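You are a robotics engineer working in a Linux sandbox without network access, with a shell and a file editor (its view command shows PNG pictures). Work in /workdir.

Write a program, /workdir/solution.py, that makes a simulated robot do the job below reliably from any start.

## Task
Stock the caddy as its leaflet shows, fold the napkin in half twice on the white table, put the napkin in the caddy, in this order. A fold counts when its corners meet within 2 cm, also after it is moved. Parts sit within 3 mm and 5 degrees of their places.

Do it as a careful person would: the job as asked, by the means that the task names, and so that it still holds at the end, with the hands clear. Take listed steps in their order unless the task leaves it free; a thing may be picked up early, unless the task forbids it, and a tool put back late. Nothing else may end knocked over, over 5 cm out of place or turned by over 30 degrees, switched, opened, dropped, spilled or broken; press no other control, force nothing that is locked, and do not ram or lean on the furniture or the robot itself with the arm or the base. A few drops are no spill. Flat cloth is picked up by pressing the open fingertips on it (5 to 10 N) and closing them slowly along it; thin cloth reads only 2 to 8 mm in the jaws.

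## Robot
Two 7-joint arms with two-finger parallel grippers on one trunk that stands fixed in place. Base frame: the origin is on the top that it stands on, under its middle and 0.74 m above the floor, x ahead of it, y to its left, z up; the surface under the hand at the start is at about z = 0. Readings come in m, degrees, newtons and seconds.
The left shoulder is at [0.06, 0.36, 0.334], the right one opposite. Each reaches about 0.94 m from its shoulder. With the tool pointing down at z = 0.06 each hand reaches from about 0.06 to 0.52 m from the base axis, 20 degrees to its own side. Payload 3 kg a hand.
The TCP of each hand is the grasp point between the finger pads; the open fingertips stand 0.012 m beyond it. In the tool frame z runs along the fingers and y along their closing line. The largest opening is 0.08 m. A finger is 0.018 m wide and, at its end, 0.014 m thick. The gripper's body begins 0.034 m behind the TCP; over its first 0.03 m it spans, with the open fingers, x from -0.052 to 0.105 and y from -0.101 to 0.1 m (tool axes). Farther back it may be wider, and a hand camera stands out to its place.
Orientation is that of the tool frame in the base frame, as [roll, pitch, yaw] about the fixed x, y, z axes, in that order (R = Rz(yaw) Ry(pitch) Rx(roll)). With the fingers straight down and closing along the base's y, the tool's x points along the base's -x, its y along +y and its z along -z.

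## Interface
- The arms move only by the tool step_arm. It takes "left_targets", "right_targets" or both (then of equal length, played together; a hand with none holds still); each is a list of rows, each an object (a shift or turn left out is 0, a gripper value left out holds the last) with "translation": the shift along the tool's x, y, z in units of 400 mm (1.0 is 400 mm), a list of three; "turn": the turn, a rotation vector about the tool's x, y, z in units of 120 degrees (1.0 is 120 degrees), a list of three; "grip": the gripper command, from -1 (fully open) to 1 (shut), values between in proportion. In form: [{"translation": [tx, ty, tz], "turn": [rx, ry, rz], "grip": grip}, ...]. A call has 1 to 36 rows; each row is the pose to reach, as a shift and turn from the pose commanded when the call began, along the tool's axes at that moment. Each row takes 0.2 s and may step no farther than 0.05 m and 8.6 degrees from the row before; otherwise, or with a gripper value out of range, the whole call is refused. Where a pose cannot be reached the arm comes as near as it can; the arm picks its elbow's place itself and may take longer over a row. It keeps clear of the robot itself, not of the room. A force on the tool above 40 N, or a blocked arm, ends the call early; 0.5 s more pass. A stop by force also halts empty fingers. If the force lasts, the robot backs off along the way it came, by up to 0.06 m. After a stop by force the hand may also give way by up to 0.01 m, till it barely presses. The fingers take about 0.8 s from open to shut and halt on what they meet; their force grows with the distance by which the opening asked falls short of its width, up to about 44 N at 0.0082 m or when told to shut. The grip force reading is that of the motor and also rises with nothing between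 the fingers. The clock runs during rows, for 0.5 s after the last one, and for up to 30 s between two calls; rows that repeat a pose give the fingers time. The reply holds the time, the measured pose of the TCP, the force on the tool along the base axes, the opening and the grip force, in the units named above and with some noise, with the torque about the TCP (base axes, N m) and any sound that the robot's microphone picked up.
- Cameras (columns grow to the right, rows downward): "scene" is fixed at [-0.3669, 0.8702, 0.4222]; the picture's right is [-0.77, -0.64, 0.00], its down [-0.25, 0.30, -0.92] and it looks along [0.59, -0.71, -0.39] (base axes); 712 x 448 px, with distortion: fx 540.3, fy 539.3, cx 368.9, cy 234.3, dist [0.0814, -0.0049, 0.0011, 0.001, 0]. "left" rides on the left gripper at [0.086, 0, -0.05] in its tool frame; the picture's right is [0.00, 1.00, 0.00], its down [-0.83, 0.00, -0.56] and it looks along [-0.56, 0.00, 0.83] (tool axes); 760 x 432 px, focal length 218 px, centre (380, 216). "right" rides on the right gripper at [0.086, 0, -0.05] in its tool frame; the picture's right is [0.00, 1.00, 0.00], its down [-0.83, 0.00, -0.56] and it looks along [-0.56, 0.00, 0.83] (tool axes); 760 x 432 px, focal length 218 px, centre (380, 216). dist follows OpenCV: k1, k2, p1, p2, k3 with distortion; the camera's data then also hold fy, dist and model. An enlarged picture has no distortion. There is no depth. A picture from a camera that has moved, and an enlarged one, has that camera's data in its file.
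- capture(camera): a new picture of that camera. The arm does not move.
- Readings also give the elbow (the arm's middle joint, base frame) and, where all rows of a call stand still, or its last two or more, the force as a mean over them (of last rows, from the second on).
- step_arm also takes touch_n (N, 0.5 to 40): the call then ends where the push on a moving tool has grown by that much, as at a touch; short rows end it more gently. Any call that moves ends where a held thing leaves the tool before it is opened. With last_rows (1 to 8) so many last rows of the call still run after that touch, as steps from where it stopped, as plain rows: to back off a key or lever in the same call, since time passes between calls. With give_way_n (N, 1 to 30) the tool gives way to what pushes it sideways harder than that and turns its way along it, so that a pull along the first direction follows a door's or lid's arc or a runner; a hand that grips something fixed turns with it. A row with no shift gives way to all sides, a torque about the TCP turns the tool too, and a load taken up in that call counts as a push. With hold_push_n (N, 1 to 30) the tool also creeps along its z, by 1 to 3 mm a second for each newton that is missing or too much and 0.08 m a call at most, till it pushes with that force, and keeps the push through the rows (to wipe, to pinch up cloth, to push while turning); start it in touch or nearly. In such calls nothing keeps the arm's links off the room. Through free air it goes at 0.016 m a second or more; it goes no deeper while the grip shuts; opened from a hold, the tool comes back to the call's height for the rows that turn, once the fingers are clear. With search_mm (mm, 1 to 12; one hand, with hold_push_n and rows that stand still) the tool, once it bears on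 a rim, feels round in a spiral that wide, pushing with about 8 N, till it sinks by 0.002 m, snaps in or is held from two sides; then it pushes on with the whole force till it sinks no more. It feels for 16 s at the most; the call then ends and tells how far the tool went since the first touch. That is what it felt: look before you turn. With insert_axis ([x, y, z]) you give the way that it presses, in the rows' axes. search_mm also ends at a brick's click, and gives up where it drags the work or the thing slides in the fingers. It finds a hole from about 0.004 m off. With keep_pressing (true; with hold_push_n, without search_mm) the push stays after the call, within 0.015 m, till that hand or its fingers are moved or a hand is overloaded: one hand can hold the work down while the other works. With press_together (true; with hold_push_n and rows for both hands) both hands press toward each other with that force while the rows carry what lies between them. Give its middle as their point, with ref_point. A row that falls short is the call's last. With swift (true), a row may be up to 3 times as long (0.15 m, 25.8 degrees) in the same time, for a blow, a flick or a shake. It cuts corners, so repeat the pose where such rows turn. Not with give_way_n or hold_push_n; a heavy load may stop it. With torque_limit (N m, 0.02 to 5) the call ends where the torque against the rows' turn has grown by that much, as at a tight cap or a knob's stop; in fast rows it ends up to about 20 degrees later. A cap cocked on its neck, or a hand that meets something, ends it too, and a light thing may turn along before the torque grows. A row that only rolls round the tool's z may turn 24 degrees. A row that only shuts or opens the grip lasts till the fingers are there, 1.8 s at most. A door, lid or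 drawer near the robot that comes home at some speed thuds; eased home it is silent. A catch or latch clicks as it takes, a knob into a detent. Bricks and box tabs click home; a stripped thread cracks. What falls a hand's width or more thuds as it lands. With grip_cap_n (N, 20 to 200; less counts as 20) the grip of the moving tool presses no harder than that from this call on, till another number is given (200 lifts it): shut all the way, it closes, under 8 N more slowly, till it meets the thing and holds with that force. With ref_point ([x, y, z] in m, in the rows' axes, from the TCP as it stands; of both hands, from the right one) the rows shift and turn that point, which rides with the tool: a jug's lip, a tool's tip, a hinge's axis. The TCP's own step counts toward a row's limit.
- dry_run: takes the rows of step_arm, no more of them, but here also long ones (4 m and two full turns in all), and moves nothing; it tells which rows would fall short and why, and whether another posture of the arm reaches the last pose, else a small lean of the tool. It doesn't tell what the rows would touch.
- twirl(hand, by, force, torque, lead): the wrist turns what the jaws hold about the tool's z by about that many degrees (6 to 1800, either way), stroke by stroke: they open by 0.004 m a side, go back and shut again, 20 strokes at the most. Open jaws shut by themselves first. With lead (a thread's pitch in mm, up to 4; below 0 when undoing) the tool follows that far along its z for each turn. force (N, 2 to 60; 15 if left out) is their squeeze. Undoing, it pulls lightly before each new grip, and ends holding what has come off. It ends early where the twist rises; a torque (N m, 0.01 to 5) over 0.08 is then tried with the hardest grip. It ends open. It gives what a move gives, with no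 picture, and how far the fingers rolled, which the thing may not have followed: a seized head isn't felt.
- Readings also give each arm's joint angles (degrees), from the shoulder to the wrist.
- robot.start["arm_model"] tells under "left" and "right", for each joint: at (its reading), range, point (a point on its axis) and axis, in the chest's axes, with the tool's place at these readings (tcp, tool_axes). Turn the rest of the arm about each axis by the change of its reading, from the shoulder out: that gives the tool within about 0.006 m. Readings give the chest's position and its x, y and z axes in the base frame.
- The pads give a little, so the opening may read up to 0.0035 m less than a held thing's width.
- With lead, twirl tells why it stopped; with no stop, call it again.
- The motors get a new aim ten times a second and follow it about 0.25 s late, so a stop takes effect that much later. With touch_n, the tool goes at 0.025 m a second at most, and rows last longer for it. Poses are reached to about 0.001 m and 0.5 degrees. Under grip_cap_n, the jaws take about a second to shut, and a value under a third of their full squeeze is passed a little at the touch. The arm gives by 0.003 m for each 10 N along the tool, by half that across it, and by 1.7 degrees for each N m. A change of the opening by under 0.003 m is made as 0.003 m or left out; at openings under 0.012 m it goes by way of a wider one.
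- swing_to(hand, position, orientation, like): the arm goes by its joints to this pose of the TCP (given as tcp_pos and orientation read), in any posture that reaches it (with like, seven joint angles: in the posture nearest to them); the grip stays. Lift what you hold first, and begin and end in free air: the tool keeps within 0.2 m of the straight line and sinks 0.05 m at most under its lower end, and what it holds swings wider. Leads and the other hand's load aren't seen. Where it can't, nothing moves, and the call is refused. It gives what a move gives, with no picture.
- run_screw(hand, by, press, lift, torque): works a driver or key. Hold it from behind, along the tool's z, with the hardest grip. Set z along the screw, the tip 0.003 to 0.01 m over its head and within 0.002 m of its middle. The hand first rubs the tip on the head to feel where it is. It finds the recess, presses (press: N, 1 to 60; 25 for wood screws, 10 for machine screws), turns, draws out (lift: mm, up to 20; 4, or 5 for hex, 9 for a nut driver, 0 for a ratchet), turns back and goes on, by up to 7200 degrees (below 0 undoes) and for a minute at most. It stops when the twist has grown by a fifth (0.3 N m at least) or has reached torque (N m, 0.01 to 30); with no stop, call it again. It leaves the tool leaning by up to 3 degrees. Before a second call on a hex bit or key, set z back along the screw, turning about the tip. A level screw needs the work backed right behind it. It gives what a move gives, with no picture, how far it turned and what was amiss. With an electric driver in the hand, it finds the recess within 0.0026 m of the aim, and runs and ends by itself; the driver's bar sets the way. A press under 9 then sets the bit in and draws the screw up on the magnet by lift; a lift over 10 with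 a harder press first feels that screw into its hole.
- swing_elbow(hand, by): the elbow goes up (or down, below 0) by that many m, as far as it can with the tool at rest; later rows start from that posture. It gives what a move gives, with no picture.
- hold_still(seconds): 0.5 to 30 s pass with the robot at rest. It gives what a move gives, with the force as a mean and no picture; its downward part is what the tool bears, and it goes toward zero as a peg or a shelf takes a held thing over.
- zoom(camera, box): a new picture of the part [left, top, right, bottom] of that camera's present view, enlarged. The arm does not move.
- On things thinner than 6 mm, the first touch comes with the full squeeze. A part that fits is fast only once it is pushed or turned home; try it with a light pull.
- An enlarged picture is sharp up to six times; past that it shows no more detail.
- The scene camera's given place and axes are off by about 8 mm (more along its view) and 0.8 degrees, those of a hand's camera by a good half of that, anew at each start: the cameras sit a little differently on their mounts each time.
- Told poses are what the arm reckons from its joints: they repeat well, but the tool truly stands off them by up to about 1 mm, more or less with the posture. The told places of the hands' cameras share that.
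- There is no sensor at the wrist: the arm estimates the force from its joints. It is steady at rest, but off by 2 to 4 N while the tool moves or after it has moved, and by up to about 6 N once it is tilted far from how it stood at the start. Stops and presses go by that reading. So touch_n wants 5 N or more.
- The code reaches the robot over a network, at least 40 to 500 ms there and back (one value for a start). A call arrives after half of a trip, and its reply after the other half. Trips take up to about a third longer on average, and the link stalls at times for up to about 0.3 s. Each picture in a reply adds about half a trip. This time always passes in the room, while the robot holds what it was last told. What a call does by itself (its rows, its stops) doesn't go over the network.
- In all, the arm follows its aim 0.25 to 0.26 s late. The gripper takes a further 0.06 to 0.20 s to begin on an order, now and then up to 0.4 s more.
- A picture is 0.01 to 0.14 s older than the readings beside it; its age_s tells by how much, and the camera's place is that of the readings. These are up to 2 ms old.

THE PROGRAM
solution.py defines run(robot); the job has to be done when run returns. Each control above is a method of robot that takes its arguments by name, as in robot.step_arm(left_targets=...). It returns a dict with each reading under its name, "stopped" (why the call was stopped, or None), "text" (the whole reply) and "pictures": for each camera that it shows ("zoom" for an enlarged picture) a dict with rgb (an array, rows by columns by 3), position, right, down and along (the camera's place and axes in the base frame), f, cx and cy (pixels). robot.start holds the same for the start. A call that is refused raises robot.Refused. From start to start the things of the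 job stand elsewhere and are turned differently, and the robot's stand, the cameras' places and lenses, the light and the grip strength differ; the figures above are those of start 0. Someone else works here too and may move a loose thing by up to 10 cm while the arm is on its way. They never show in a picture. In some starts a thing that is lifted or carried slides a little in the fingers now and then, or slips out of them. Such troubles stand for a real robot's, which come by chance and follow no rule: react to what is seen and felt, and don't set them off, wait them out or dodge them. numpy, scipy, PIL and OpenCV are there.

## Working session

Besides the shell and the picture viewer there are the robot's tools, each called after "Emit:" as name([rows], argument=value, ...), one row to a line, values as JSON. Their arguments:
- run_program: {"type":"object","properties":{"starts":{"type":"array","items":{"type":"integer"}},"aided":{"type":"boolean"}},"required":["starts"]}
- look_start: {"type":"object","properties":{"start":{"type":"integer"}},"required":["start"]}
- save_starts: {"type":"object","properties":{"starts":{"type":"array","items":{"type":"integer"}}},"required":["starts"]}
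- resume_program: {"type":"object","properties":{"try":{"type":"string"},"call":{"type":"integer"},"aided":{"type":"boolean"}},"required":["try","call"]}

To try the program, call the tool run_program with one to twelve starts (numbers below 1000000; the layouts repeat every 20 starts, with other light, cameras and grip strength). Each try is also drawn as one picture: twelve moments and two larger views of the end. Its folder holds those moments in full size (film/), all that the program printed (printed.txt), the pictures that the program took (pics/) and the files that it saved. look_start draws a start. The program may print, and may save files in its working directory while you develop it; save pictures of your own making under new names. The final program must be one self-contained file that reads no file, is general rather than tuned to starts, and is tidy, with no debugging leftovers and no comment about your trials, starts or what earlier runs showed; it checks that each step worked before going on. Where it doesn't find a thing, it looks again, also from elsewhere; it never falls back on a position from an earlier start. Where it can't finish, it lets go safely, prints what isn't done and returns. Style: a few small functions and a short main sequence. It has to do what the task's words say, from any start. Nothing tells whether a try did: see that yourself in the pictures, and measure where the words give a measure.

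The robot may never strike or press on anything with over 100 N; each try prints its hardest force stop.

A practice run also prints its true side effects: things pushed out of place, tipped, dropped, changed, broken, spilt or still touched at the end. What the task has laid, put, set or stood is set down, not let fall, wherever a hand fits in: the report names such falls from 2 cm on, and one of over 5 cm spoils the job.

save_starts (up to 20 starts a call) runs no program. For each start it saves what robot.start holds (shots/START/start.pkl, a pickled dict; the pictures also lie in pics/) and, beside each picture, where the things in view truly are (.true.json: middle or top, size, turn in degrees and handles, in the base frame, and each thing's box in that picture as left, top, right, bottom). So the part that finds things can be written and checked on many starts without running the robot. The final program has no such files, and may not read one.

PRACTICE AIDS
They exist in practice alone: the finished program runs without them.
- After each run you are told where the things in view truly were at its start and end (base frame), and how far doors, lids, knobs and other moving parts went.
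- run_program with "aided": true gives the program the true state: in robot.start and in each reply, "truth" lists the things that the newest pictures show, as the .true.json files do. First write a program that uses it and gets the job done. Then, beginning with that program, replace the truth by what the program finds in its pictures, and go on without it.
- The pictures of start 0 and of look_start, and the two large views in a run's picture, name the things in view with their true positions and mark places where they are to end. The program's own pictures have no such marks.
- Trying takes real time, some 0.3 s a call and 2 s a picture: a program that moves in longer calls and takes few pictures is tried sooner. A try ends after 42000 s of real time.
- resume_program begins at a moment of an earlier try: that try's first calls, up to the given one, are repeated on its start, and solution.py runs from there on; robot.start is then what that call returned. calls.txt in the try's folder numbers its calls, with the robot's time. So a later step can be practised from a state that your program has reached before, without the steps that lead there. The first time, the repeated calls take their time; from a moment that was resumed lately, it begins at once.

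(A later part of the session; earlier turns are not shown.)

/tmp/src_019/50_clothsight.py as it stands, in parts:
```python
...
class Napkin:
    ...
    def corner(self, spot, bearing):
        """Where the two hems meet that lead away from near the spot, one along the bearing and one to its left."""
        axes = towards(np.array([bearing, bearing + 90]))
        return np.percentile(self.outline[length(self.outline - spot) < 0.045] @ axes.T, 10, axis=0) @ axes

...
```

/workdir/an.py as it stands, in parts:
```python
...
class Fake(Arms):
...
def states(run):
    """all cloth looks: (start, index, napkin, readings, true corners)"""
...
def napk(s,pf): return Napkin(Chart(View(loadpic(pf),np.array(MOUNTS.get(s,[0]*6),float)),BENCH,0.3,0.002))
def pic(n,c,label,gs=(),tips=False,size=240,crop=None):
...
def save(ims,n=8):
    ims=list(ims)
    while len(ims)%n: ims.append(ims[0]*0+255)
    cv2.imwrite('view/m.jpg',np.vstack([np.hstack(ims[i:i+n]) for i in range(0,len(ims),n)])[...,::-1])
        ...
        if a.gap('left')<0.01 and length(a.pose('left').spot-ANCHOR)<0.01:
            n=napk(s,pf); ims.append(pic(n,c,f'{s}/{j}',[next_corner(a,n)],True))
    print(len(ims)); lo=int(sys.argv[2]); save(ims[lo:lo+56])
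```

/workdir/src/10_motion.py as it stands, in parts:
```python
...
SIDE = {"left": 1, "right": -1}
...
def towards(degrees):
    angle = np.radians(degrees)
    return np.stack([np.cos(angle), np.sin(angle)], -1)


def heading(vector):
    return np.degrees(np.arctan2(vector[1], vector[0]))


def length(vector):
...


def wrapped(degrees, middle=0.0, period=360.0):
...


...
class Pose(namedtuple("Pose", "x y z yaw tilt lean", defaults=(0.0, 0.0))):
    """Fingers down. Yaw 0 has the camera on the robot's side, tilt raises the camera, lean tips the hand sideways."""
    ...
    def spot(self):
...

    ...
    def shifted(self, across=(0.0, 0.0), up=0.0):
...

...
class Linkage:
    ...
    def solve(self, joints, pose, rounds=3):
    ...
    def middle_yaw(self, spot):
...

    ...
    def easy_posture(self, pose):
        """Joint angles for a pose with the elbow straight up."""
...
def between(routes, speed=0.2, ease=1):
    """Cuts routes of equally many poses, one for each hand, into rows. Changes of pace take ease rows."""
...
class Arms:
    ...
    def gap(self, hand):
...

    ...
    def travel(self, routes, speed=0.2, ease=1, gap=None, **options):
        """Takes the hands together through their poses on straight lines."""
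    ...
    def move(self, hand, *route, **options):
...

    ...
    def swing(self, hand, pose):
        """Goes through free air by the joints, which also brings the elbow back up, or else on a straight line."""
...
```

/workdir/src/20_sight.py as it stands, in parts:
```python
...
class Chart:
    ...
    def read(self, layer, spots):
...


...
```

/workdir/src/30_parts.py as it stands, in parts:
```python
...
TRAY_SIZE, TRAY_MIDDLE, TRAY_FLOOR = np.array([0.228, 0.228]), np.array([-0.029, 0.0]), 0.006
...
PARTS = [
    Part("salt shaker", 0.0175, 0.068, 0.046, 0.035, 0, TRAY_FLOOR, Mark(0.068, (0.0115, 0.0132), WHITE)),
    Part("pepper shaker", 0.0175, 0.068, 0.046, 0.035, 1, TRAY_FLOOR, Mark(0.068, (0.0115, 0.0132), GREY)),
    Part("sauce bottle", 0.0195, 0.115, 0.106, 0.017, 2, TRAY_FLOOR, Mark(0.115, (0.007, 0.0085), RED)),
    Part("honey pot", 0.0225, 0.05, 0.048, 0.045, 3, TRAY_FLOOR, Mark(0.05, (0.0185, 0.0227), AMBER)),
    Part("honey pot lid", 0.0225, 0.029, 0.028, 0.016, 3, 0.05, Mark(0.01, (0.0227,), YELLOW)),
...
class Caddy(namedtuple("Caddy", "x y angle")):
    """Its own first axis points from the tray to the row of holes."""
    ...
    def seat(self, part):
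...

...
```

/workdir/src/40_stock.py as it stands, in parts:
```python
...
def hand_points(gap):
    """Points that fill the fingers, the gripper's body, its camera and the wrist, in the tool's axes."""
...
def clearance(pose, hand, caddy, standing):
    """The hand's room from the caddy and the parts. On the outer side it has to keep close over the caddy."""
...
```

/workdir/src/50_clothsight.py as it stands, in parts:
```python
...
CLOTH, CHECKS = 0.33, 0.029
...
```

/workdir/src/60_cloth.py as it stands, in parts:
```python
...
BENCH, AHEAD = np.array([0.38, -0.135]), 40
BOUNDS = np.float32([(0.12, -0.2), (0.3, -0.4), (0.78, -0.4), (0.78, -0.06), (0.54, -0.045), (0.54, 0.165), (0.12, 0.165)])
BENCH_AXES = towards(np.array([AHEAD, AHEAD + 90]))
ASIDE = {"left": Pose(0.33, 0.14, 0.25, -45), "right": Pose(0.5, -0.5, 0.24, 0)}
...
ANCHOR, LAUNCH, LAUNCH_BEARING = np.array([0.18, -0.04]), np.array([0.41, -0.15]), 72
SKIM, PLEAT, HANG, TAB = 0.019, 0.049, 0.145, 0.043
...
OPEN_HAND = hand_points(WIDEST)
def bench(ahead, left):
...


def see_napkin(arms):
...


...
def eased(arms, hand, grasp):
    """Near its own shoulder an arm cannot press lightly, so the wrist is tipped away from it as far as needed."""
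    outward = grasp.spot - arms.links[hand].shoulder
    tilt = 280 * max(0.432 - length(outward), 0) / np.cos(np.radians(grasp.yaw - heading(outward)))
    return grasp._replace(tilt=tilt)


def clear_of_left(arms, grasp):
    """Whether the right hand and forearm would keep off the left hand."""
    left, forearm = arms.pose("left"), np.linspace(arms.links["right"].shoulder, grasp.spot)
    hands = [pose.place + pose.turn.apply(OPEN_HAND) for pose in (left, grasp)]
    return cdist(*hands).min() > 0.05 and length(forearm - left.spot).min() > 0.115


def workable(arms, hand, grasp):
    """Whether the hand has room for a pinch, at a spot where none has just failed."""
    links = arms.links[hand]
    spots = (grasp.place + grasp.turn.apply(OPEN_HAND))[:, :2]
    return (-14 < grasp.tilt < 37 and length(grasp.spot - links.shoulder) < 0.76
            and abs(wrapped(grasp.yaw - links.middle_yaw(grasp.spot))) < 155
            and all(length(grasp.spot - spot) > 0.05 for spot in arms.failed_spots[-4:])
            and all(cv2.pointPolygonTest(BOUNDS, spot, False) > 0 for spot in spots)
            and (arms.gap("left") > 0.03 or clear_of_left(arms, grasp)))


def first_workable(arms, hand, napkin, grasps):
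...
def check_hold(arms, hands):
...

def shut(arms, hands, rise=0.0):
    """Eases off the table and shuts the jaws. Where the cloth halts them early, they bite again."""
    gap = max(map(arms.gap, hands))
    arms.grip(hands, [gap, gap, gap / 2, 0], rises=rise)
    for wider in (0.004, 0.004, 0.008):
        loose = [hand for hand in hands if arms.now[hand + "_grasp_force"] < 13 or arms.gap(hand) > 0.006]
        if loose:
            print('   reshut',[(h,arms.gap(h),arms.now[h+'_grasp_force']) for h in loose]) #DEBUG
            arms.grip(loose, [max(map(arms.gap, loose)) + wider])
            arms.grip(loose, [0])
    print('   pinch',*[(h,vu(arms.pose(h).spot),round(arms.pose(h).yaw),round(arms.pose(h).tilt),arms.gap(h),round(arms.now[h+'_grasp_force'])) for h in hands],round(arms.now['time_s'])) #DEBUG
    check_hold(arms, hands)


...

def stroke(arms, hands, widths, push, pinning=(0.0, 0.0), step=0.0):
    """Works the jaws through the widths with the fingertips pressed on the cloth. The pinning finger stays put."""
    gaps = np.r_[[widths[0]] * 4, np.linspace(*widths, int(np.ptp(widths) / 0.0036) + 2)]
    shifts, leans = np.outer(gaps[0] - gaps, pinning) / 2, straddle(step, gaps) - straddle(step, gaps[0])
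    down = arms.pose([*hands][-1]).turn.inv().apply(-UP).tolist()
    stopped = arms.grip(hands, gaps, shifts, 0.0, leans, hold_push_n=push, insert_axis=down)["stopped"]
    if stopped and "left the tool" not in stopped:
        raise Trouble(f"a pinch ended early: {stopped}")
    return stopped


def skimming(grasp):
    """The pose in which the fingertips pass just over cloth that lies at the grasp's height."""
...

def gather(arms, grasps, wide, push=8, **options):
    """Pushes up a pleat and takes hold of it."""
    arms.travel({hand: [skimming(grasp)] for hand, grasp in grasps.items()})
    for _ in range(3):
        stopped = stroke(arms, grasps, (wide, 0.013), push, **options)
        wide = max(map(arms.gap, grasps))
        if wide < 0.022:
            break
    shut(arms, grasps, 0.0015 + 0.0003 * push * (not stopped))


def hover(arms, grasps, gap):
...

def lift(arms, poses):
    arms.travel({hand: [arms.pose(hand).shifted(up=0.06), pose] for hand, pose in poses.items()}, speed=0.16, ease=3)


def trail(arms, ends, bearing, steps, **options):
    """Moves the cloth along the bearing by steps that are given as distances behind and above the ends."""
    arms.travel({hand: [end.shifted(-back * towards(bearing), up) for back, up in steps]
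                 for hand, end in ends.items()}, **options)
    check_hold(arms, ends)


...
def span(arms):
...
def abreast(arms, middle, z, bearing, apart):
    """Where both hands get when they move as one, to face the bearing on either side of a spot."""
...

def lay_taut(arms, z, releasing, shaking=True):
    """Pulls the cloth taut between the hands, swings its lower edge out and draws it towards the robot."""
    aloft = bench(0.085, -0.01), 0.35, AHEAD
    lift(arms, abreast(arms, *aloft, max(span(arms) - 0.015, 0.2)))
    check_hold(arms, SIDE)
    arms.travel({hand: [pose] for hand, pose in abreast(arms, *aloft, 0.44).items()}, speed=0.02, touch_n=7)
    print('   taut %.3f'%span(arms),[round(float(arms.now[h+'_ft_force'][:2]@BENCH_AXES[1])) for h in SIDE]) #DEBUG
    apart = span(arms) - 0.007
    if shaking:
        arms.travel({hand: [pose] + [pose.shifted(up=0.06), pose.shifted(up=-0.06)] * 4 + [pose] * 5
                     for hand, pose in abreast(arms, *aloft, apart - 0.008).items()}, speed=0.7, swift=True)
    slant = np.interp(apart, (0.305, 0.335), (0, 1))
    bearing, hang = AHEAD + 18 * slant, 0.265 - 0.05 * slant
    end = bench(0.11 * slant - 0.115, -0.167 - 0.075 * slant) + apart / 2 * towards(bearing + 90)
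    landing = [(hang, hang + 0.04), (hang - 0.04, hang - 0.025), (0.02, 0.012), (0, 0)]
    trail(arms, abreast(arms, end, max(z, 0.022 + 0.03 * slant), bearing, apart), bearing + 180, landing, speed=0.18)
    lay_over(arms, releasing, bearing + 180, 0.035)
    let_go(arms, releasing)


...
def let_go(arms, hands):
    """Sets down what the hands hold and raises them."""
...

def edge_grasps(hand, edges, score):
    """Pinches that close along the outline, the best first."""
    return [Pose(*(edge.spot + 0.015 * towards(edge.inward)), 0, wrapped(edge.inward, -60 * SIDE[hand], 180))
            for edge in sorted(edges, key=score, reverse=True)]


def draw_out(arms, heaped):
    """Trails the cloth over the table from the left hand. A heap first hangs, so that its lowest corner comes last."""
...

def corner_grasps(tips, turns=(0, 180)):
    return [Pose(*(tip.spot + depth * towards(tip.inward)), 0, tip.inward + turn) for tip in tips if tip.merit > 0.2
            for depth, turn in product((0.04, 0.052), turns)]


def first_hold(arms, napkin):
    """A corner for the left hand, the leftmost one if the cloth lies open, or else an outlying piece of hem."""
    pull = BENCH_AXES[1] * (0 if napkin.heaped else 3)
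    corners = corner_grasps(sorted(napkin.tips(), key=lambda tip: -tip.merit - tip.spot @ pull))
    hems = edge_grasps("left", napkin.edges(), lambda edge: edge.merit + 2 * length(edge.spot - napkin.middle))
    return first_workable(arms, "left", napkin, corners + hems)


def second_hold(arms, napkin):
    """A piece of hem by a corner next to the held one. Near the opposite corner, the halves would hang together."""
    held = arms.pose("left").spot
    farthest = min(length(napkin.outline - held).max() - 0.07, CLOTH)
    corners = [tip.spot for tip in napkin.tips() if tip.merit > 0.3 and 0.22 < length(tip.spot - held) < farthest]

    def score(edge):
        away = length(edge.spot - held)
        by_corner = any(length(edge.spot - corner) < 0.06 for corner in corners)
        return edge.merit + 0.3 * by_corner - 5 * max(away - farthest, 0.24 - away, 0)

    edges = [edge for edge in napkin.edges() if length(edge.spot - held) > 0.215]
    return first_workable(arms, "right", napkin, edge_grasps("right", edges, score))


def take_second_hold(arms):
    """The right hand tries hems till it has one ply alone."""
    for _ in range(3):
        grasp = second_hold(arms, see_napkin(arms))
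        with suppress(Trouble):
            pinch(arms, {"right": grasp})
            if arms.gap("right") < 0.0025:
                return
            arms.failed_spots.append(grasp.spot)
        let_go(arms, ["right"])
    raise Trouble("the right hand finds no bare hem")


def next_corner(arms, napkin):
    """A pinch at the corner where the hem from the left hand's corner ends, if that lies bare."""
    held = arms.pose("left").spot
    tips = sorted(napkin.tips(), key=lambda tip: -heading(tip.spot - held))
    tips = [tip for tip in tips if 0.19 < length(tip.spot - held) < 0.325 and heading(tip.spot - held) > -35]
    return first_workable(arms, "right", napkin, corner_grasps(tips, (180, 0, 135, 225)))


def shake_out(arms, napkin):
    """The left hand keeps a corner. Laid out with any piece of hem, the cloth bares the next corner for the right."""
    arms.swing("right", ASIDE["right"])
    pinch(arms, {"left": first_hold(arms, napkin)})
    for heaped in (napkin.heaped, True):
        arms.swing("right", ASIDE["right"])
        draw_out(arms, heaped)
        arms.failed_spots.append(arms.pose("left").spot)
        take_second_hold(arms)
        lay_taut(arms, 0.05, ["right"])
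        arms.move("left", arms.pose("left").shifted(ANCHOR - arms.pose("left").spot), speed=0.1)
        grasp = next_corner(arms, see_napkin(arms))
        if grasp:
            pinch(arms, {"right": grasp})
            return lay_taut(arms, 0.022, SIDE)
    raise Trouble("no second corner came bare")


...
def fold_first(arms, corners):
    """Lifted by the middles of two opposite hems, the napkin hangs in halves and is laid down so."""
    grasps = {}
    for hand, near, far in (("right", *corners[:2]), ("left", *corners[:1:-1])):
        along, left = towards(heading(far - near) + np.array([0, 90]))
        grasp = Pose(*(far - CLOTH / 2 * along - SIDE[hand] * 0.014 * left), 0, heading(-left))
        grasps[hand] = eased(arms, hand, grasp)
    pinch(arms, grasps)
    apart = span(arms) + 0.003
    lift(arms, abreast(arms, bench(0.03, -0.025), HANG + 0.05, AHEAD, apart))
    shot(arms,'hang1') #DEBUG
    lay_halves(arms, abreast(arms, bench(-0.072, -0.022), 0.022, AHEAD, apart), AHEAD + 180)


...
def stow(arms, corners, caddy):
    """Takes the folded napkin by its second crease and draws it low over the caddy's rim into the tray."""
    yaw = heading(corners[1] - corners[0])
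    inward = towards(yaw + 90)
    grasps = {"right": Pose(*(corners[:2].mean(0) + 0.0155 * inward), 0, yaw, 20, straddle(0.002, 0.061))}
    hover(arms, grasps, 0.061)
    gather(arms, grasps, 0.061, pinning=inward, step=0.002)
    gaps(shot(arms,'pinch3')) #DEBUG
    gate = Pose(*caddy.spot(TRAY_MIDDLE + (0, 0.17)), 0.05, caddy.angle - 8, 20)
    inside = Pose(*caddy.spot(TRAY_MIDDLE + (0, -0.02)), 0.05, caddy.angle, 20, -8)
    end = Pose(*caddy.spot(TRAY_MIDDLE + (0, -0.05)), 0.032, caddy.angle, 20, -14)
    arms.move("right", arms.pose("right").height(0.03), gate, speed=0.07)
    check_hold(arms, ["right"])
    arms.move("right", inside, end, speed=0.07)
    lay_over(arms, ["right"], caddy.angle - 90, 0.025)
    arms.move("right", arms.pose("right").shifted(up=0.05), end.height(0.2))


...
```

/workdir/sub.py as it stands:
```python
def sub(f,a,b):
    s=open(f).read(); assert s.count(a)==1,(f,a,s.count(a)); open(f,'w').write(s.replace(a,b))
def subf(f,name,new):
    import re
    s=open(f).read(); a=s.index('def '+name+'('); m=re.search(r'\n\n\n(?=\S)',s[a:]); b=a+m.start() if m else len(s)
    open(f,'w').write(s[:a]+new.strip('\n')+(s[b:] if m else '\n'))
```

```bash
cd /workdir && python3 - <<'E'
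from sub import *
f='src/60_cloth.py'
sub(f,"max(0.432 - length(outward), 0)","max(0.445 - length(outward), 0)")
sub(f,"cdist(*hands).min() > 0.05 and","cdist(*hands).min() > 0.06 and")
subf(f,'workable','''
def workable(arms, hand, grasp):
    """Whether the hand has room for a pinch, at a spot where none has just failed."""
    links, alone = arms.links[hand], arms.gap("left") > 0.03
    spots = (grasp.place + grasp.turn.apply(OPEN_HAND))[:, :2]
    return (-14 < grasp.tilt < 37 and length(grasp.spot - links.shoulder) < 0.76
            and abs(wrapped(grasp.yaw - links.middle_yaw(grasp.spot))) < (155 if alone else 120)
            and all(length(grasp.spot - spot) > 0.05 for spot in arms.failed_spots[-4:])
            and all(cv2.pointPolygonTest(BOUNDS, spot, False) > 0 for spot in spots)
            and (alone or clear_of_left(arms, grasp)))
''')
sub(f,'def shut(arms, hands, rise=0.0):','def shut(arms, hands, rise, thickest):')
sub(f,'or arms.gap(hand) > 0.006]','or arms.gap(hand) > thickest]')
sub(f,'def gather(arms, grasps, wide, push=8, **options):','def gather(arms, grasps, wide, thickest=0.006, **options):')
sub(f,'stopped = stroke(arms, grasps, (wide, 0.013), push, **options)','stopped = stroke(arms, grasps, (wide, 0.013), **options)')
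sub(f,'shut(arms, grasps, 0.0015 + 0.0003 * push * (not stopped))','shut(arms, grasps, 0.0015 if stopped else 0.004, thickest)')
sub(f,'def stroke(arms, hands, widths, push, pinning','def stroke(arms, hands, widths, pinning')
sub(f,'leans, hold_push_n=push,','leans, hold_push_n=8,')
subf(f,'pinch','''
def pinch(arms, grasps):
    arms.failed_spots += [grasp.spot for grasp in grasps.values() if grasp]
    hover(arms, grasps, PLEAT)
    gather(arms, grasps, PLEAT)
    arms.failed_spots.clear()
''')
s=open(f).read(); a=s.index('def lift('); b=s.index('def trail('); s=s[:a]+s[b:]; open(f,'w').write(s)
sub(f,'def lay_taut(','''def lift(arms, middle, z, bearing, apart):
    """Raises both hands. They keep their distance while they turn to face the bearing."""
    left, right = map(arms.pose, SIDE)
    facing = wrapped(heading(left.spot - right.spot) - 90, bearing)
    halfway = abreast(arms, (left.spot + right.spot) / 4 + middle / 2, z / 2 + 0.04, (facing + bearing) / 2, apart)
    arms.travel({hand: [arms.pose(hand).shifted(up=0.06), halfway[hand], pose]
                 for hand, pose in abreast(arms, middle, z, bearing, apart).items()}, speed=0.16, ease=3)
    check_hold(arms, SIDE)


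def lay_taut(''')
sub(f,'''    lift(arms, abreast(arms, *aloft, max(span(arms) - 0.015, 0.2)))
    check_hold(arms, SIDE)
''','''    lift(arms, *aloft, np.clip(0.225, span(arms) - 0.015, span(arms)))
''')
sub(f,"lift(arms, abreast(arms, bench(0.03, -0.025), HANG + 0.05, AHEAD, apart))","lift(arms, bench(0.03, -0.025), HANG + 0.05, AHEAD, apart)")
subf(f,'edge_grasps','''
def edge_grasps(hand, edges, score, turns=(0, 180)):
    """Pinches that close along the outline, the best first."""
    return [Pose(*(edge.spot + 0.015 * towards(edge.inward)), 0,
                 (edge.inward if hand == "left" else wrapped(edge.inward, 60, 180)) + turn)
            for edge in sorted(edges, key=score, reverse=True) for turn in turns]
''')
subf(f,'corner_grasps','''
def corner_grasps(hand, napkin, tips):
    """Pinches along the hems next to each of the corners in turn."""
    edges = napkin.edges()
    return [grasp for tip in tips for grasp in edge_grasps(
        hand, [edge for edge in edges if 0.028 < length(edge.spot - tip.spot) < 0.065],
        lambda edge: edge.merit - 4 * length(edge.spot - tip.spot))]
''')
subf(f,'first_hold','''
def first_hold(arms, napkin):
    """A corner for the left hand, the leftmost one if the cloth lies open, or else an outlying piece of hem."""
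    pull = BENCH_AXES[1] * (0 if napkin.heaped else 3)
    tips = sorted((tip for tip in napkin.tips() if tip.merit > 0.2), key=lambda tip: -tip.merit - tip.spot @ pull)
    across = [Pose(*(tip.spot + depth * towards(tip.inward)), 0, tip.inward + turn)
              for tip, depth, turn in product(tips, (0.04, 0.052), (0, 180)) if napkin.area < 0.3 * CLOTH ** 2]
    hems = edge_grasps("left", napkin.edges(), lambda edge: edge.merit + 2 * length(edge.spot - napkin.middle))
    return first_workable(arms, "left", napkin, across + corner_grasps("left", napkin, tips) + hems)
''')
sub(f,'edge_grasps("right", edges, score))','edge_grasps("right", edges, score, [0]))')
subf(f,'take_second_hold','''
def take_second_hold(arms):
    """The right hand tries another hem if it gets nothing or more than one ply."""
    grasp = second_hold(arms, see_napkin(arms))
    with suppress(Trouble):
        pinch(arms, {"right": grasp})
        if arms.gap("right") < 0.0025:
            return
        arms.failed_spots.append(grasp.spot)
    let_go(arms, ["right"])
    pinch(arms, {"right": second_hold(arms, see_napkin(arms))})
''')
subf(f,'next_corner','''
def next_corner(arms, napkin):
    """A pinch at the corner where the hem from the left hand's corner ends, if that lies bare."""
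    held = arms.pose("left").spot
    tips = [tip for tip in sorted(napkin.tips(), key=lambda tip: -heading(tip.spot - held))
            if tip.merit > 0.05 and 0.18 < length(tip.spot - held) < 0.325 and heading(tip.spot - held) > -35]
    return first_workable(arms, "right", napkin, corner_grasps("right", napkin, tips))
''')
subf(f,'shake_out','''
def shake_out(arms, napkin):
    """The left hand keeps a corner. Laid out with any piece of hem, the cloth bares the next corner for the right."""
    arms.swing("right", ASIDE["right"])
    pinch(arms, {"left": first_hold(arms, napkin)})
    draw_out(arms, napkin.heaped)
    arms.failed_spots.append(arms.pose("left").spot)
    take_second_hold(arms)
    lay_taut(arms, 0.05, ["right"])
    arms.move("left", Pose(*ANCHOR, 0.05, -10), speed=0.1)
    pinch(arms, {"right": next_corner(arms, see_napkin(arms))})
    lay_taut(arms, 0.022, SIDE)
''')
sub(f,"gather(arms, grasps, 0.061, pinning=inward, step=0.002)","gather(arms, grasps, 0.061, 0.012, pinning=inward, step=0.002)")
E
cat > t20.py <<'E'
from an import *
ims=[];n_ok=0;N=0
for s,j,k,pf,now,c in states(sys.argv[1]):
    a=Fake(now)
    if a.gap('left')<0.01 and length(a.pose('left').spot-ANCHOR)<0.01:
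        y0=round(a.pose('left').yaw)
        a.now=now|{'left_orientation':Pose(0,0,0,-10).turn.as_euler('xyz',degrees=True)}
        n=napk(s,pf); g=next_corner(a,n); dl=length(c[:,:2]-ANCHOR); A=dl.argmin(); N+=1; n_ok+=g is not None
        B=None if g is None else length(c[:,:2]-g.spot).argmin()
        fin=''
        if g:
            a2=Fake(a.now|{'right_tcp_pos':g.place,'right_orientation':g.turn.as_euler('xyz',degrees=True)})
            e=abreast(a2,bench(0.085,-0.01),.35,AHEAD,.3); fin=[(round(e[h].yaw),round(e[h].yaw-LK[h].middle_yaw(e[h].spot))) for h in SIDE]
        print(s,j,'A',A,int(1000*dl[A]),'Lyaw',y0,'area %.2f'%(n.area/CLOTH**2),None if g is None else (int(B),int(1000*length(c[B,:2]-g.spot)),round(g.yaw),round(g.tilt),int(1000*length(g.spot-ANCHOR))),fin)
        ims.append(pic(n,c,f'{s}/{j}',[g],True))
print(n_ok,N)
save(ims[int(sys.argv[2]):][:56])
E
python3 t20.py 094 0
```

```text
42 2 A 2 45 Lyaw -68 area 0.65 (1, 41, 37, 2, 224) [(-49, 45), (-2, -65)]
42 5 A 2 43 Lyaw -45 area 0.75 (3, 24, 107, 0, 229) [(-66, 27), (50, -13)]
42 22 A 0 104 Lyaw -46 area 0.54 None 
42 25 A 0 120 Lyaw -60 area 0.36 None 
42 28 A 0 71 Lyaw -41 area 0.40 None 
42 30 A 0 70 Lyaw -37 area 0.70 None 
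42 33 A 2 41 Lyaw -62 area 0.64 (3, 67, 29, 0, 239) [(-56, 38), (-17, -80)]
44 2 A 2 45 Lyaw -62 area 0.51 (1, 39, 70, 4, 245) [(-43, 50), (36, -26)]
44 5 A 2 60 Lyaw -44 area 0.56 (1, 52, 202, -3, 189) [(-55, 38), (157, 94)]
44 7 A 2 57 Lyaw -53 area 0.47 (3, 33, 67, 0, 251) [(-46, 47), (31, -32)]
44 10 A 0 8 Lyaw -23 area 0.48 (3, 38, 173, -2, 205) [(-54, 39), (129, 66)]
44 12 A 0 28 Lyaw -57 area 0.38 (1, 37, -10, 32, 234) [(-23, 70), (-23, -86)]
44 15 A 2 41 Lyaw -59 area 0.63 (3, 37, 177, 0, 209) [(-57, 36), (130, 67)]
44 17 A 2 41 Lyaw -62 area 0.65 (3, 30, 25, 0, 219) [(-56, 37), (-21, -84)]
44 21 A 0 48 Lyaw 2 area 0.33 (3, 32, 73, 3, 225) [(-48, 45), (35, -28)]
44 24 A 1 99 Lyaw -46 area 0.67 None 
44 26 A 1 105 Lyaw -67 area 0.42 None 
44 29 A 0 7 Lyaw -52 area 0.32 (3, 33, -4, 12, 238) [(-38, 56), (-32, -95)]
45 2 A 2 46 Lyaw -66 area 0.51 (1, 34, 65, 7, 243) [(-41, 53), (34, -29)]
45 4 A 2 44 Lyaw -39 area 0.52 (3, 16, 34, 0, 231) [(-52, 42), (-7, -70)]
45 7 A 2 49 Lyaw -37 area 0.45 (1, 35, 191, 0, 193) [(-62, 32), (140, 77)]
45 10 A 2 55 Lyaw -43 area 0.43 (1, 32, 189, -7, 188) [(-52, 41), (147, 84)]
45 18 A 0 44 Lyaw -47 area 0.55 None 
45 20 A 0 47 Lyaw -52 area 0.44 None 
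45 27 A 0 43 Lyaw -72 area 0.59 None 
45 29 A 0 34 Lyaw -63 area 0.49 (1, 24, 184, -6, 188) [(-53, 40), (140, 78)]
45 32 A 2 49 Lyaw -47 area 0.71 (1, 27, 31, 0, 228) [(-71, 22), (-30, -93)]
45 34 A 2 49 Lyaw -28 area 0.52 (1, 36, 38, 0, 222) [(-59, 35), (-11, -74)]
45 37 A 0 33 Lyaw -30 area 0.47 (3, 35, -7, 0, 256) [(-53, 40), (-50, -113)]
46 6 A 0 23 Lyaw -37 area 0.73 (1, 39, -2, 0, 238) [(-65, 29), (-56, -119)]
46 9 A 2 38 Lyaw -21 area 0.47 (1, 39, -6, 0, 247) [(-50, 44), (-45, -108)]
46 14 A 0 52 Lyaw -29 area 0.47 (3, 37, 84, 2, 224) [(-50, 43), (44, -18)]
46 18 A 3 77 Lyaw -47 area 0.37 None 
46 29 A 2 34 Lyaw -28 area 0.51 (1, 24, 14, 0, 227) [(-57, 37), (-33, -96)]
46 31 A 2 19 Lyaw -33 area 0.48 (1, 29, -9, 3, 264) [(-41, 53), (-39, -102)]
46 34 A 1 24 Lyaw -41 area 0.82 (2, 35, 9, 0, 238) [(-80, 14), (-61, -124)]
47 2 A 2 45 Lyaw -42 area 0.78 (1, 31, 16, 0, 234) [(-60, 34), (-34, -96)]
47 5 A 0 36 Lyaw -58 area 0.59 None 
47 7 A 0 36 Lyaw -70 area 0.61 (1, 36, 13, 0, 228) [(-57, 37), (-34, -97)]
47 11 A 2 39 Lyaw -31 area 0.48 (1, 39, 0, 0, 244) [(-53, 41), (-43, -106)]
47 18 A 2 128 Lyaw -67 area 0.36 (3, 32, 4, 15, 209) [(-39, 54), (-25, -88)]
47 21 A 0 44 Lyaw -43 area 0.64 (3, 37, 12, 0, 237) [(-56, 38), (-33, -96)]
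47 24 A 2 42 Lyaw 12 area 0.36 (3, 19, -1, 1, 242) [(-46, 47), (-37, -100)]
47 31 A 3 44 Lyaw -22 area 0.59 (0, 34, 93, 0, 233) [(-69, 24), (33, -29)]
48 3 A 2 45 Lyaw -43 area 0.74 (1, 38, 97, 0, 242) [(-65, 28), (41, -22)]
48 6 A 0 47 Lyaw -13 area 0.45 (1, 19, 206, 0, 207) [(-63, 31), (153, 90)]
48 12 A 2 16 Lyaw -36 area 0.45 (1, 29, -8, 0, 234) [(-53, 40), (-51, -114)]
48 16 A 0 14 Lyaw -26 area 0.46 None 
48 18 A 0 17 Lyaw -31 area 0.53 None 
48 30 A 0 76 Lyaw -51 area 0.41 None 
48 32 A 0 84 Lyaw -55 area 0.34 None 
48 36 A 2 37 Lyaw -40 area 0.64 (1, 23, 14, 0, 236) [(-60, 33), (-36, -99)]
49 6 A 3 81 Lyaw -42 area 0.49 (1, 25, 21, 15, 187) [(-41, 52), (-10, -73)]
49 8 A 3 95 Lyaw -42 area 0.50 None 
49 11 A 1 33 Lyaw -38 area 0.47 (2, 40, -18, 0, 275) [(-47, 46), (-55, -118)]
49 28 A 1 26 Lyaw -38 area 0.67 None 
49 31 A 1 79 Lyaw -62 area 0.48 (3, 47, -27, 14, 265) [(-36, 58), (-53, -116)]
51 2 A 2 46 Lyaw -43 area 0.43 (1, 32, 81, 0, 237) [(-51, 43), (41, -22)]
51 8 A 2 61 Lyaw -48 area 0.41 (3, 14, 165, -5, 217) [(-49, 44), (126, 63)]
51 10 A 2 67 Lyaw -31 area 0.43 (3, 17, 178, -1, 224) [(-50, 43), (138, 75)]
51 13 A 2 77 Lyaw -41 area 0.41 (3, 36, -20, 23, 232) [(-35, 58), (-45, -108)]
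51 17 A 0 20 Lyaw -44 area 0.60 None 
51 19 A 0 19 Lyaw -60 area 0.61 None 
51 26 A 0 56 Lyaw -62 area 0.60 None 
51 28 A 0 16 Lyaw -39 area 0.66 None 
51 32 A 1 5 Lyaw -28 area 0.61 (0, 29, 15, 0, 236) [(-63, 30), (-38, -101)]
51 36 A 1 5 Lyaw -64 area 0.50 (0, 34, -11, 7, 240) [(-42, 52), (-43, -106)]
53 2 A 2 46 Lyaw -67 area 0.59 (1, 38, -4, 0, 270) [(-47, 47), (-40, -103)]
53 5 A 0 65 Lyaw -19 area 0.50 None 
53 7 A 0 62 Lyaw -45 area 0.37 None 
53 14 A 2 56 Lyaw -36 area 0.47 None 
53 16 A 2 55 Lyaw -23 area 0.55 None 
53 19 A 0 34 Lyaw -25 area 0.42 (3, 37, 63, 6, 222) [(-46, 48), (27, -36)]
53 22 A 1 29 Lyaw -38 area 0.65 (2, 38, 12, 0, 255) [(-68, 26), (-46, -108)]
53 29 A 0 1 Lyaw -53 area 0.42 (1, 41, 74, 2, 227) [(-48, 45), (36, -27)]
53 33 A 1 43 Lyaw -49 area 0.50 (0, 35, 166, 0, 223) [(-53, 41), (123, 61)]
53 35 A 1 45 Lyaw -40 area 0.38 (0, 22, -12, 18, 227) [(-36, 57), (-38, -101)]
52 77
```

```bash
cd /workdir && cat > t22.py <<'E'
from an import *
caddy=Caddy(0.357,-0.52,0.); L=LK['right']; standing={p:caddy.seat(p) for p in PARTS}
end = Pose(*caddy.spot(TRAY_MIDDLE + (0, -0.05)), 0.032, caddy.angle, 20, -14)
print(L.model['range'].T)
for yaw,tilt,gap,xs,y0,y1 in [(-90,0,.07,(0,.01),-.1,.085),(-90,10,.07,(0,.01),-.1,.085),(-80,10,.05,(0,.01),-.1,.085),(0,20,.03,(-.043,.042),-.058,.075),(0,20,.014,(-.043,.042),-.058,.085),(-60,15,.014,(-.043,.042),-.095,.085),(-70,20,.014,(-.043,.042),-.095,.085)]:
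  for x in xs:
    a=skimming(Pose(*caddy.spot(TRAY_MIDDLE+(x,y0)),TRAY_FLOOR,yaw,tilt)); b=a.shifted((0,y1-y0))
    tr=between([[end,end.shifted(up=.05),a.shifted(up=.05),a,b,b.shifted(up=.05)]],0.08)[0]
    j=L.easy_posture(end); js=[]
    for p in tr: j=L.solve(j,p); js.append(j)
    js=np.array(js); lo,hi=L.model['range'].T
    hp=hand_points(gap); cl=[clearance(p,hp,caddy,standing) for p in tr]
    print(yaw,tilt,gap,x,'spare',np.minimum(js-lo,hi-js).min(0).round(),'clear',round(min(cl),4),int(np.argmin(cl)),len(tr),'miny',min((p.place+p.turn.apply(hp))[:,1].min() for p in tr[8:]).round(3))
E
python3 t22.py
```

```text
[[-164.  -99. -164.    6. -164.  -33. -209.]
 [ 164.   99.  164.  174.  164.  179.  119.]]
-90 0 0.07 0 spare [122.  81. 142.  -2. 114.  26.  38.] clear -0.0067 9 37 miny -0.692
-90 0 0.07 0.01 spare [123.  81. 144.  -1. 114.  28.  40.] clear -0.0067 9 37 miny -0.692
-90 10 0.07 0 spare [118.  81. 132.   2. 114.  36.  82.] clear -0.039 14 37 miny -0.724
-90 10 0.07 0.01 spare [119.  81. 134.   3. 114.  37.  79.] clear -0.039 14 37 miny -0.724
-80 10 0.05 0 spare [118.  81. 136.   2. 114.  38.  87.] clear -0.0411 13 35 miny -0.726
-80 10 0.05 0.01 spare [119.  81. 138.   3. 114.  39.  85.] clear -0.0411 13 35 miny -0.726
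0 20 0.03 -0.043 spare [123.  85. 151.   3. 114.  55. 109.] clear 0.006 6 24 miny -0.679
0 20 0.03 0.042 spare [126.  79. 149.  16. 114.  63. 109.] clear 0.0059 10 24 miny -0.679
0 20 0.014 -0.043 spare [123.  85. 150.   2. 114.  55. 109.] clear 0.006 6 24 miny -0.679
0 20 0.014 0.042 spare [126.  79. 148.  16. 114.  63. 109.] clear 0.0059 10 24 miny -0.679
-60 15 0.014 -0.043 spare [117.  83. 141.  -1. 114.  45. 106.] clear -0.0596 12 33 miny -0.745
-60 15 0.014 0.042 spare [121.  78. 146.  12. 114.  51.  94.] clear -0.0596 12 33 miny -0.745
-70 20 0.014 -0.043 spare [116.  82. 144.   1. 114.  51. 103.] clear -0.0812 13 34 miny -0.766
-70 20 0.014 0.042 spare [120.  77. 146.  13. 114.  55.  93.] clear -0.0812 13 34 miny -0.766
```

```bash
cd /workdir && grep -n -A32 "hang1" runs/094_start49/printed.txt | cut -c1-170 | head -60; grep -B12 "hang1" runs/094_start49/printed.txt | cut -c1-170 | head -14
```

```text
113:   T hang1 [[28, 139], [4, 125], [7, -194], [33, -192]] z [32 47 34 32] open 0.09 top 0.199
114-   landed [[75,142],[43,112],[73,-190],[77,-188]] [1 0 3 6] 0.026
115-   T fold1 [[74, 141], [42, 111], [71, -190], [75, -189]] z [1 0 3 5] open 0.5 top 0.017
116-   A0.50
117-   fold1 [[74,141],[42,111],[71,-190],[75,-189]] [1 0 3 5] 0.017
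118-   GAPS  {'01': 43, '23': 4}
119-   shape [164, 334, 162, 334] [1, 1, 9, 2] 8 dg -5
120-   overhang 0.7
121-   slid [-6, -22] [11, -49] 5
122-   T fold1 [[74, 123], [50, 102], [95, -212], [97, -211]] z [8 1 2 4] open 0.5 top 0.017
123-   A0.50
124-   fold1 [[74,123],[50,102],[95,-212],[97,-211]] [8 1 2 4] 0.017
125-   GAPS  {'01': 33, '23': 2}
126-   shape [164, 336, 164, 325] [2, 4, 5, 2] 9 dg -8
127-   reshut [('right', 0.0054, 3.5)]
128-   pinch ('right', [-37, -178], 44, 0, 0.0036, 32) ('left', [82, -171], 44, 33, 0.0032, 32) 805
129-   pinched [[78,119],[52,100],[91,-170],[94,-171]] [5 1 1 3] 0.02
130-   down [[79,115],[53,99],[72,74],[75,75]] [11  1 15 17] 0.034
131-   swept [[79,116],[54,100],[70,103],[71,118]] [ 9  1 25 16] 0.025
132-   brushed [[78,117],[54,100],[70,112],[71,119]] [ 7  1 19 13] 0.019
133-   brushed [[78,117],[54,100],[70,112],[72,120]] [ 6  1 18 13] 0.018
134-   T fold2 [[78, 117], [54, 100], [70, 112], [72, 120]] z [ 6  1 18 13] open 0.26 top 0.019
135-   A0.26
136-   fold2 [[78,117],[54,100],[70,112],[72,120]] [ 6  1 18 13] 0.019
137-   GAPS  {'01': 30, '02': 15, '03': 10, '12': 26, '13': 29, '23': 9}
138-   shape [170, 168, 171, 162] [2, 2, 3, 1] 9 dg -2
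139-   T close2 [[78, 117], [54, 100], [70, 112], [72, 120]] z [ 6  1 18 13] open 0.26 top 0.019
140-   GAPS close2 {'01': 30, '02': 15, '03': 10, '12': 26, '13': 29, '23': 9}
141-   slid [-2, 31] [13, -31] -63
142-CADDY Caddy(x=np.float64(0.35657624266428706), y=np.float64(-0.5185524001116386), angle=np.float64(-0.31323086780616904)) [-0.00268, 0.00382, -0.00349, 0.00321, 0.003
143-   T fold3 [[126, -64], [100, -49], [118, -59], [125, -57]] z [ 7  1 16 13] open 0.26 top 0.017
144-   A0.26
145-   fold3 [[126,-64],[100,-49],[118,-59],[125,-57]] [ 7  1 16 13] 0.017
   pinch ('right', [109, -124], -37, 0, 0.002, 32) ('left', [40, 153], -37, 0, 0.0017, 32) 682
   taut 0.306 [-6, 5]
   T spread [[-53, 150], [91, 132], [153, -161], [-108, -172]] z [3 1 2 8] open 0.77 top 0.017
   A0.77
   shape [288, 326, 237, 320] [6, 4, 29, 0] 23 dg 0
   hem [146, -159] [110, 135] 295 7 0.40 [True, True]
   pinch ('right', [113, -144], -43, 0, 0.002, 33) ('left', [82, 119], -43, 0, 0.002, 33) 712
   taut 0.275 [-4, 6]
   T spread [[160, 153], [-105, 135], [-104, -180], [161, -174]] z [ 6 10  6  4] open 0.88 top 0.02
   A0.89
   shape [294, 323, 294, 334] [3, 2, 1, 6] 7 dg -8
   pinch ('right', [-6, -160], -48, 1, 0.002, 32) ('left', [-6, 141], -50, 0, 0.002, 32) 745
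   T hang1 [[28, 139], [4, 125], [7, -194], [33, -192]] z [32 47 34 32] open 0.09 top 0.199
```

```bash
cd /workdir && grep -A52 "hang1" runs/094_start42/printed.txt | cut -c1-170 | head -60; cat fv.py raw.py t3.py
```

```text
   T hang1 [[39, -195], [23, -188], [20, 139], [59, 126]] z [33 31 33 46] open 0.1 top 0.2
   landed [[78,-191],[78,-186],[72,146],[65,131]] [ 1  1  1 17] 0.026
   T fold1 [[78, -191], [78, -186], [72, 146], [65, 130]] z [ 1  1  1 18] open 0.51 top 0.018
   A0.51
   fold1 [[78,-191],[78,-186],[72,146],[65,130]] [ 1  1  1 18] 0.018
   GAPS  {'01': 5, '23': 24}
   shape [166, 337, 161, 338] [0, 3, 7, 3] 5 dg 4
   overhang -2.4
   slid [-4, -23] [11, -49] -176
   T fold1 [[-90, 108], [-89, 102], [-55, -219], [-49, -202]] z [ 1  1  1 18] open 0.51 top 0.018
   A0.50
   fold1 [[-90,108],[-89,102],[-55,-219],[-49,-202]] [ 1  1  1 18] 0.018
   GAPS  {'01': 5, '23': 25}
   shape [162, 339, 166, 327] [4, 4, 1, 1] 4 dg -1
   pinch ('right', [-30, -180], 46, 0, 0.0025, 35) ('left', [88, -171], 46, 33, 0.0034, 35) 514
   pinched [[-86,107],[-86,102],[-41,-182],[-41,-176]] [ 1  1 30 33] 0.033
   down [[-86,110],[-86,103],[-69,63],[-69,71]] [ 1  1 45 46] 0.046
   swept [[-86,109],[-86,103],[-85,99],[-82,109]] [1 1 7 2] 0.022
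   brushed [[-86,109],[-86,103],[-87,100],[-82,109]] [1 1 5 2] 0.016
   brushed [[-86,109],[-86,103],[-87,100],[-82,109]] [1 1 5 2] 0.015
   T fold2 [[-86, 109], [-86, 103], [-87, 100], [-82, 109]] z [1 1 5 2] open 0.27 top 0.015
   A0.26
   fold2 [[-86,109],[-86,103],[-87,100],[-82,109]] [1 1 5 2] 0.015
   GAPS  {'01': 5, '02': 9, '03': 4, '12': 5, '13': 7, '23': 10}
   shape [171, 167, 163, 171] [7, 1, 2, 1] 5 dg -8
   T close2 [[-86, 109], [-86, 103], [-87, 100], [-82, 109]] z [1 1 5 2] open 0.27 top 0.015
   GAPS close2 {'01': 5, '02': 9, '03': 4, '12': 5, '13': 7, '23': 10}
   slid [2, 32] [13, -31] -62
CADDY Caddy(x=np.float64(0.3566070029496804), y=np.float64(-0.5169825036456539), angle=np.float64(-0.7240435200258446)) [0.00318, 0.00478, -0.00572, 0.00089, -0.00144, -0
   T fold3 [[37, 83], [33, 81], [29, 81], [40, 80]] z [1 1 5 2] open 0.27 top 0.015
   A0.26
   fold3 [[37,83],[33,81],[29,81],[40,80]] [1 1 5 2] 0.015
   GAPS  {'01': 5, '02': 9, '03': 4, '12': 5, '13': 7, '23': 11}
   shape [170, 165, 164, 170] [7, 0, 1, 1] 5 dg -6
   pinch ('right', [-29, -53], -16, 20, 0.0027, 35) 583
   T pinch3 [[39, 89], [34, 86], [32, 86], [41, 86]] z [1 1 5 2] open 0.24 top 0.03
   GAPS  {'01': 5, '02': 9, '03': 3, '12': 4, '13': 6, '23': 9}
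   T tray [[-289, -141], [-289, -142], [-312, -151], [-286, -144]] z [ 8  7 11  9] open 0.27 top 0.028
   GAPS TRAY {'01': 1, '02': 24, '03': 4, '12': 25, '13': 3, '23': 26}
   shape [161, 165, 171, 163] [4, 3, 7, 8] 7 dg -1
TIME 595.4 [-0.0362 -0.0224 -0.0126 -0.0251]
   T fetch [[-289, -141], [-289, -142], [-312, -151], [-286, -144]] z [ 8  7 11  9] open 0.27 top 0.028
   pinch ('right', [-278, -252], -25, 35, 0.002, 35) 608
   T spread [[-6, -62], [-19, -23], [-4, 82], [13, 35]] z [1 1 9 1] open 0.17 top 0.085
   A0.17
   pinch ('left', [90, -53], -7, 0, 0.002, 35) 635
   T spread [[104, 230], [152, 167], [-6, 9], [112, 46]] z [ 3 43  1 10] open 0.3 top 0.077
   A0.29
   pinch ('right', [48, 67], -26, 0, 0.0021, 34) 662
   taut 0.265 [-5, 4]
   T spread [[13, 205], [6, 74], [-222, -85], [39, 34]] z [2 2 8 1] open 0.51 top 0.049
   A0.55
   T spread [[111, 228], [113, 108], [14, 30], [99, 43]] z [ 6 11  6 12] open 0.28 top 0.078
from an import *
ims=[]
for s,j,k,pf,now,c in states(sys.argv[1]):
    if k in sys.argv[2].split(',') and (len(sys.argv)<4 or str(s) in sys.argv[3:]):
        v=View(loadpic(pf),np.array(MOUNTS.get(s,[0]*6),float))
        mid=c[:,:2].mean(0) if k!='fold1' else BENCH
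        if k in('close2','tray','fold2','fold3','pinch3'):
            n=Napkin(Chart(v,mid,0.25,0.004),faintest=0.18); mid=n.middle; ch=Chart(v,mid,0.125,c[:,2].min()+0.002,0.0005)
        else: ch=Chart(v,mid,0.25,0.002,0.001)
        im=np.ascontiguousarray(ch.rgb.astype(np.uint8))
        for i,q in enumerate(c): cv2.circle(im,px(ch,q),2,(0,0,255),-1); cv2.putText(im,str(i),px(ch,q),0,0.5,(0,0,255),1)
        cv2.putText(im,f'{s}/{j} {k} {int(1000*cdist(c,c).max())}',(3,16),0,0.6,(0,200,0),2); ims.append(cv2.resize(im,(490,490),interpolation=cv2.INTER_AREA))
save(ims,4)
from an import *
ims=[]
for s,j,k,pf,now,c in states(sys.argv[1]):
    if k in sys.argv[2].split(',') and (len(sys.argv)<4 or str(s) in sys.argv[3:]):
        im=loadpic(pf)['rgb']; im=np.ascontiguousarray(cv2.resize(im,(950,540),interpolation=cv2.INTER_CUBIC)); cv2.putText(im,f'{s}/{j} {k}',(3,26),0,0.9,(0,200,0),2); ims.append(im)
save(ims,2)
from sq import *
import sys
rows=[]
for s in sys.argv[2:]:
    ims=story(f'runs/{sys.argv[1]}_start{s}'); rows+=[cv2.resize(i,(195,195),interpolation=cv2.INTER_AREA) for i in ims]
    while len(rows)%10: rows.append(rows[0]*0+255)
cv2.imwrite('view/m.jpg',np.vstack([np.hstack(rows[i:i+10]) for i in range(0,len(rows),10)])[...,::-1])
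```

```bash
cd /workdir && python3 fv.py 094 close2,tray
```

```text
(no output)
```

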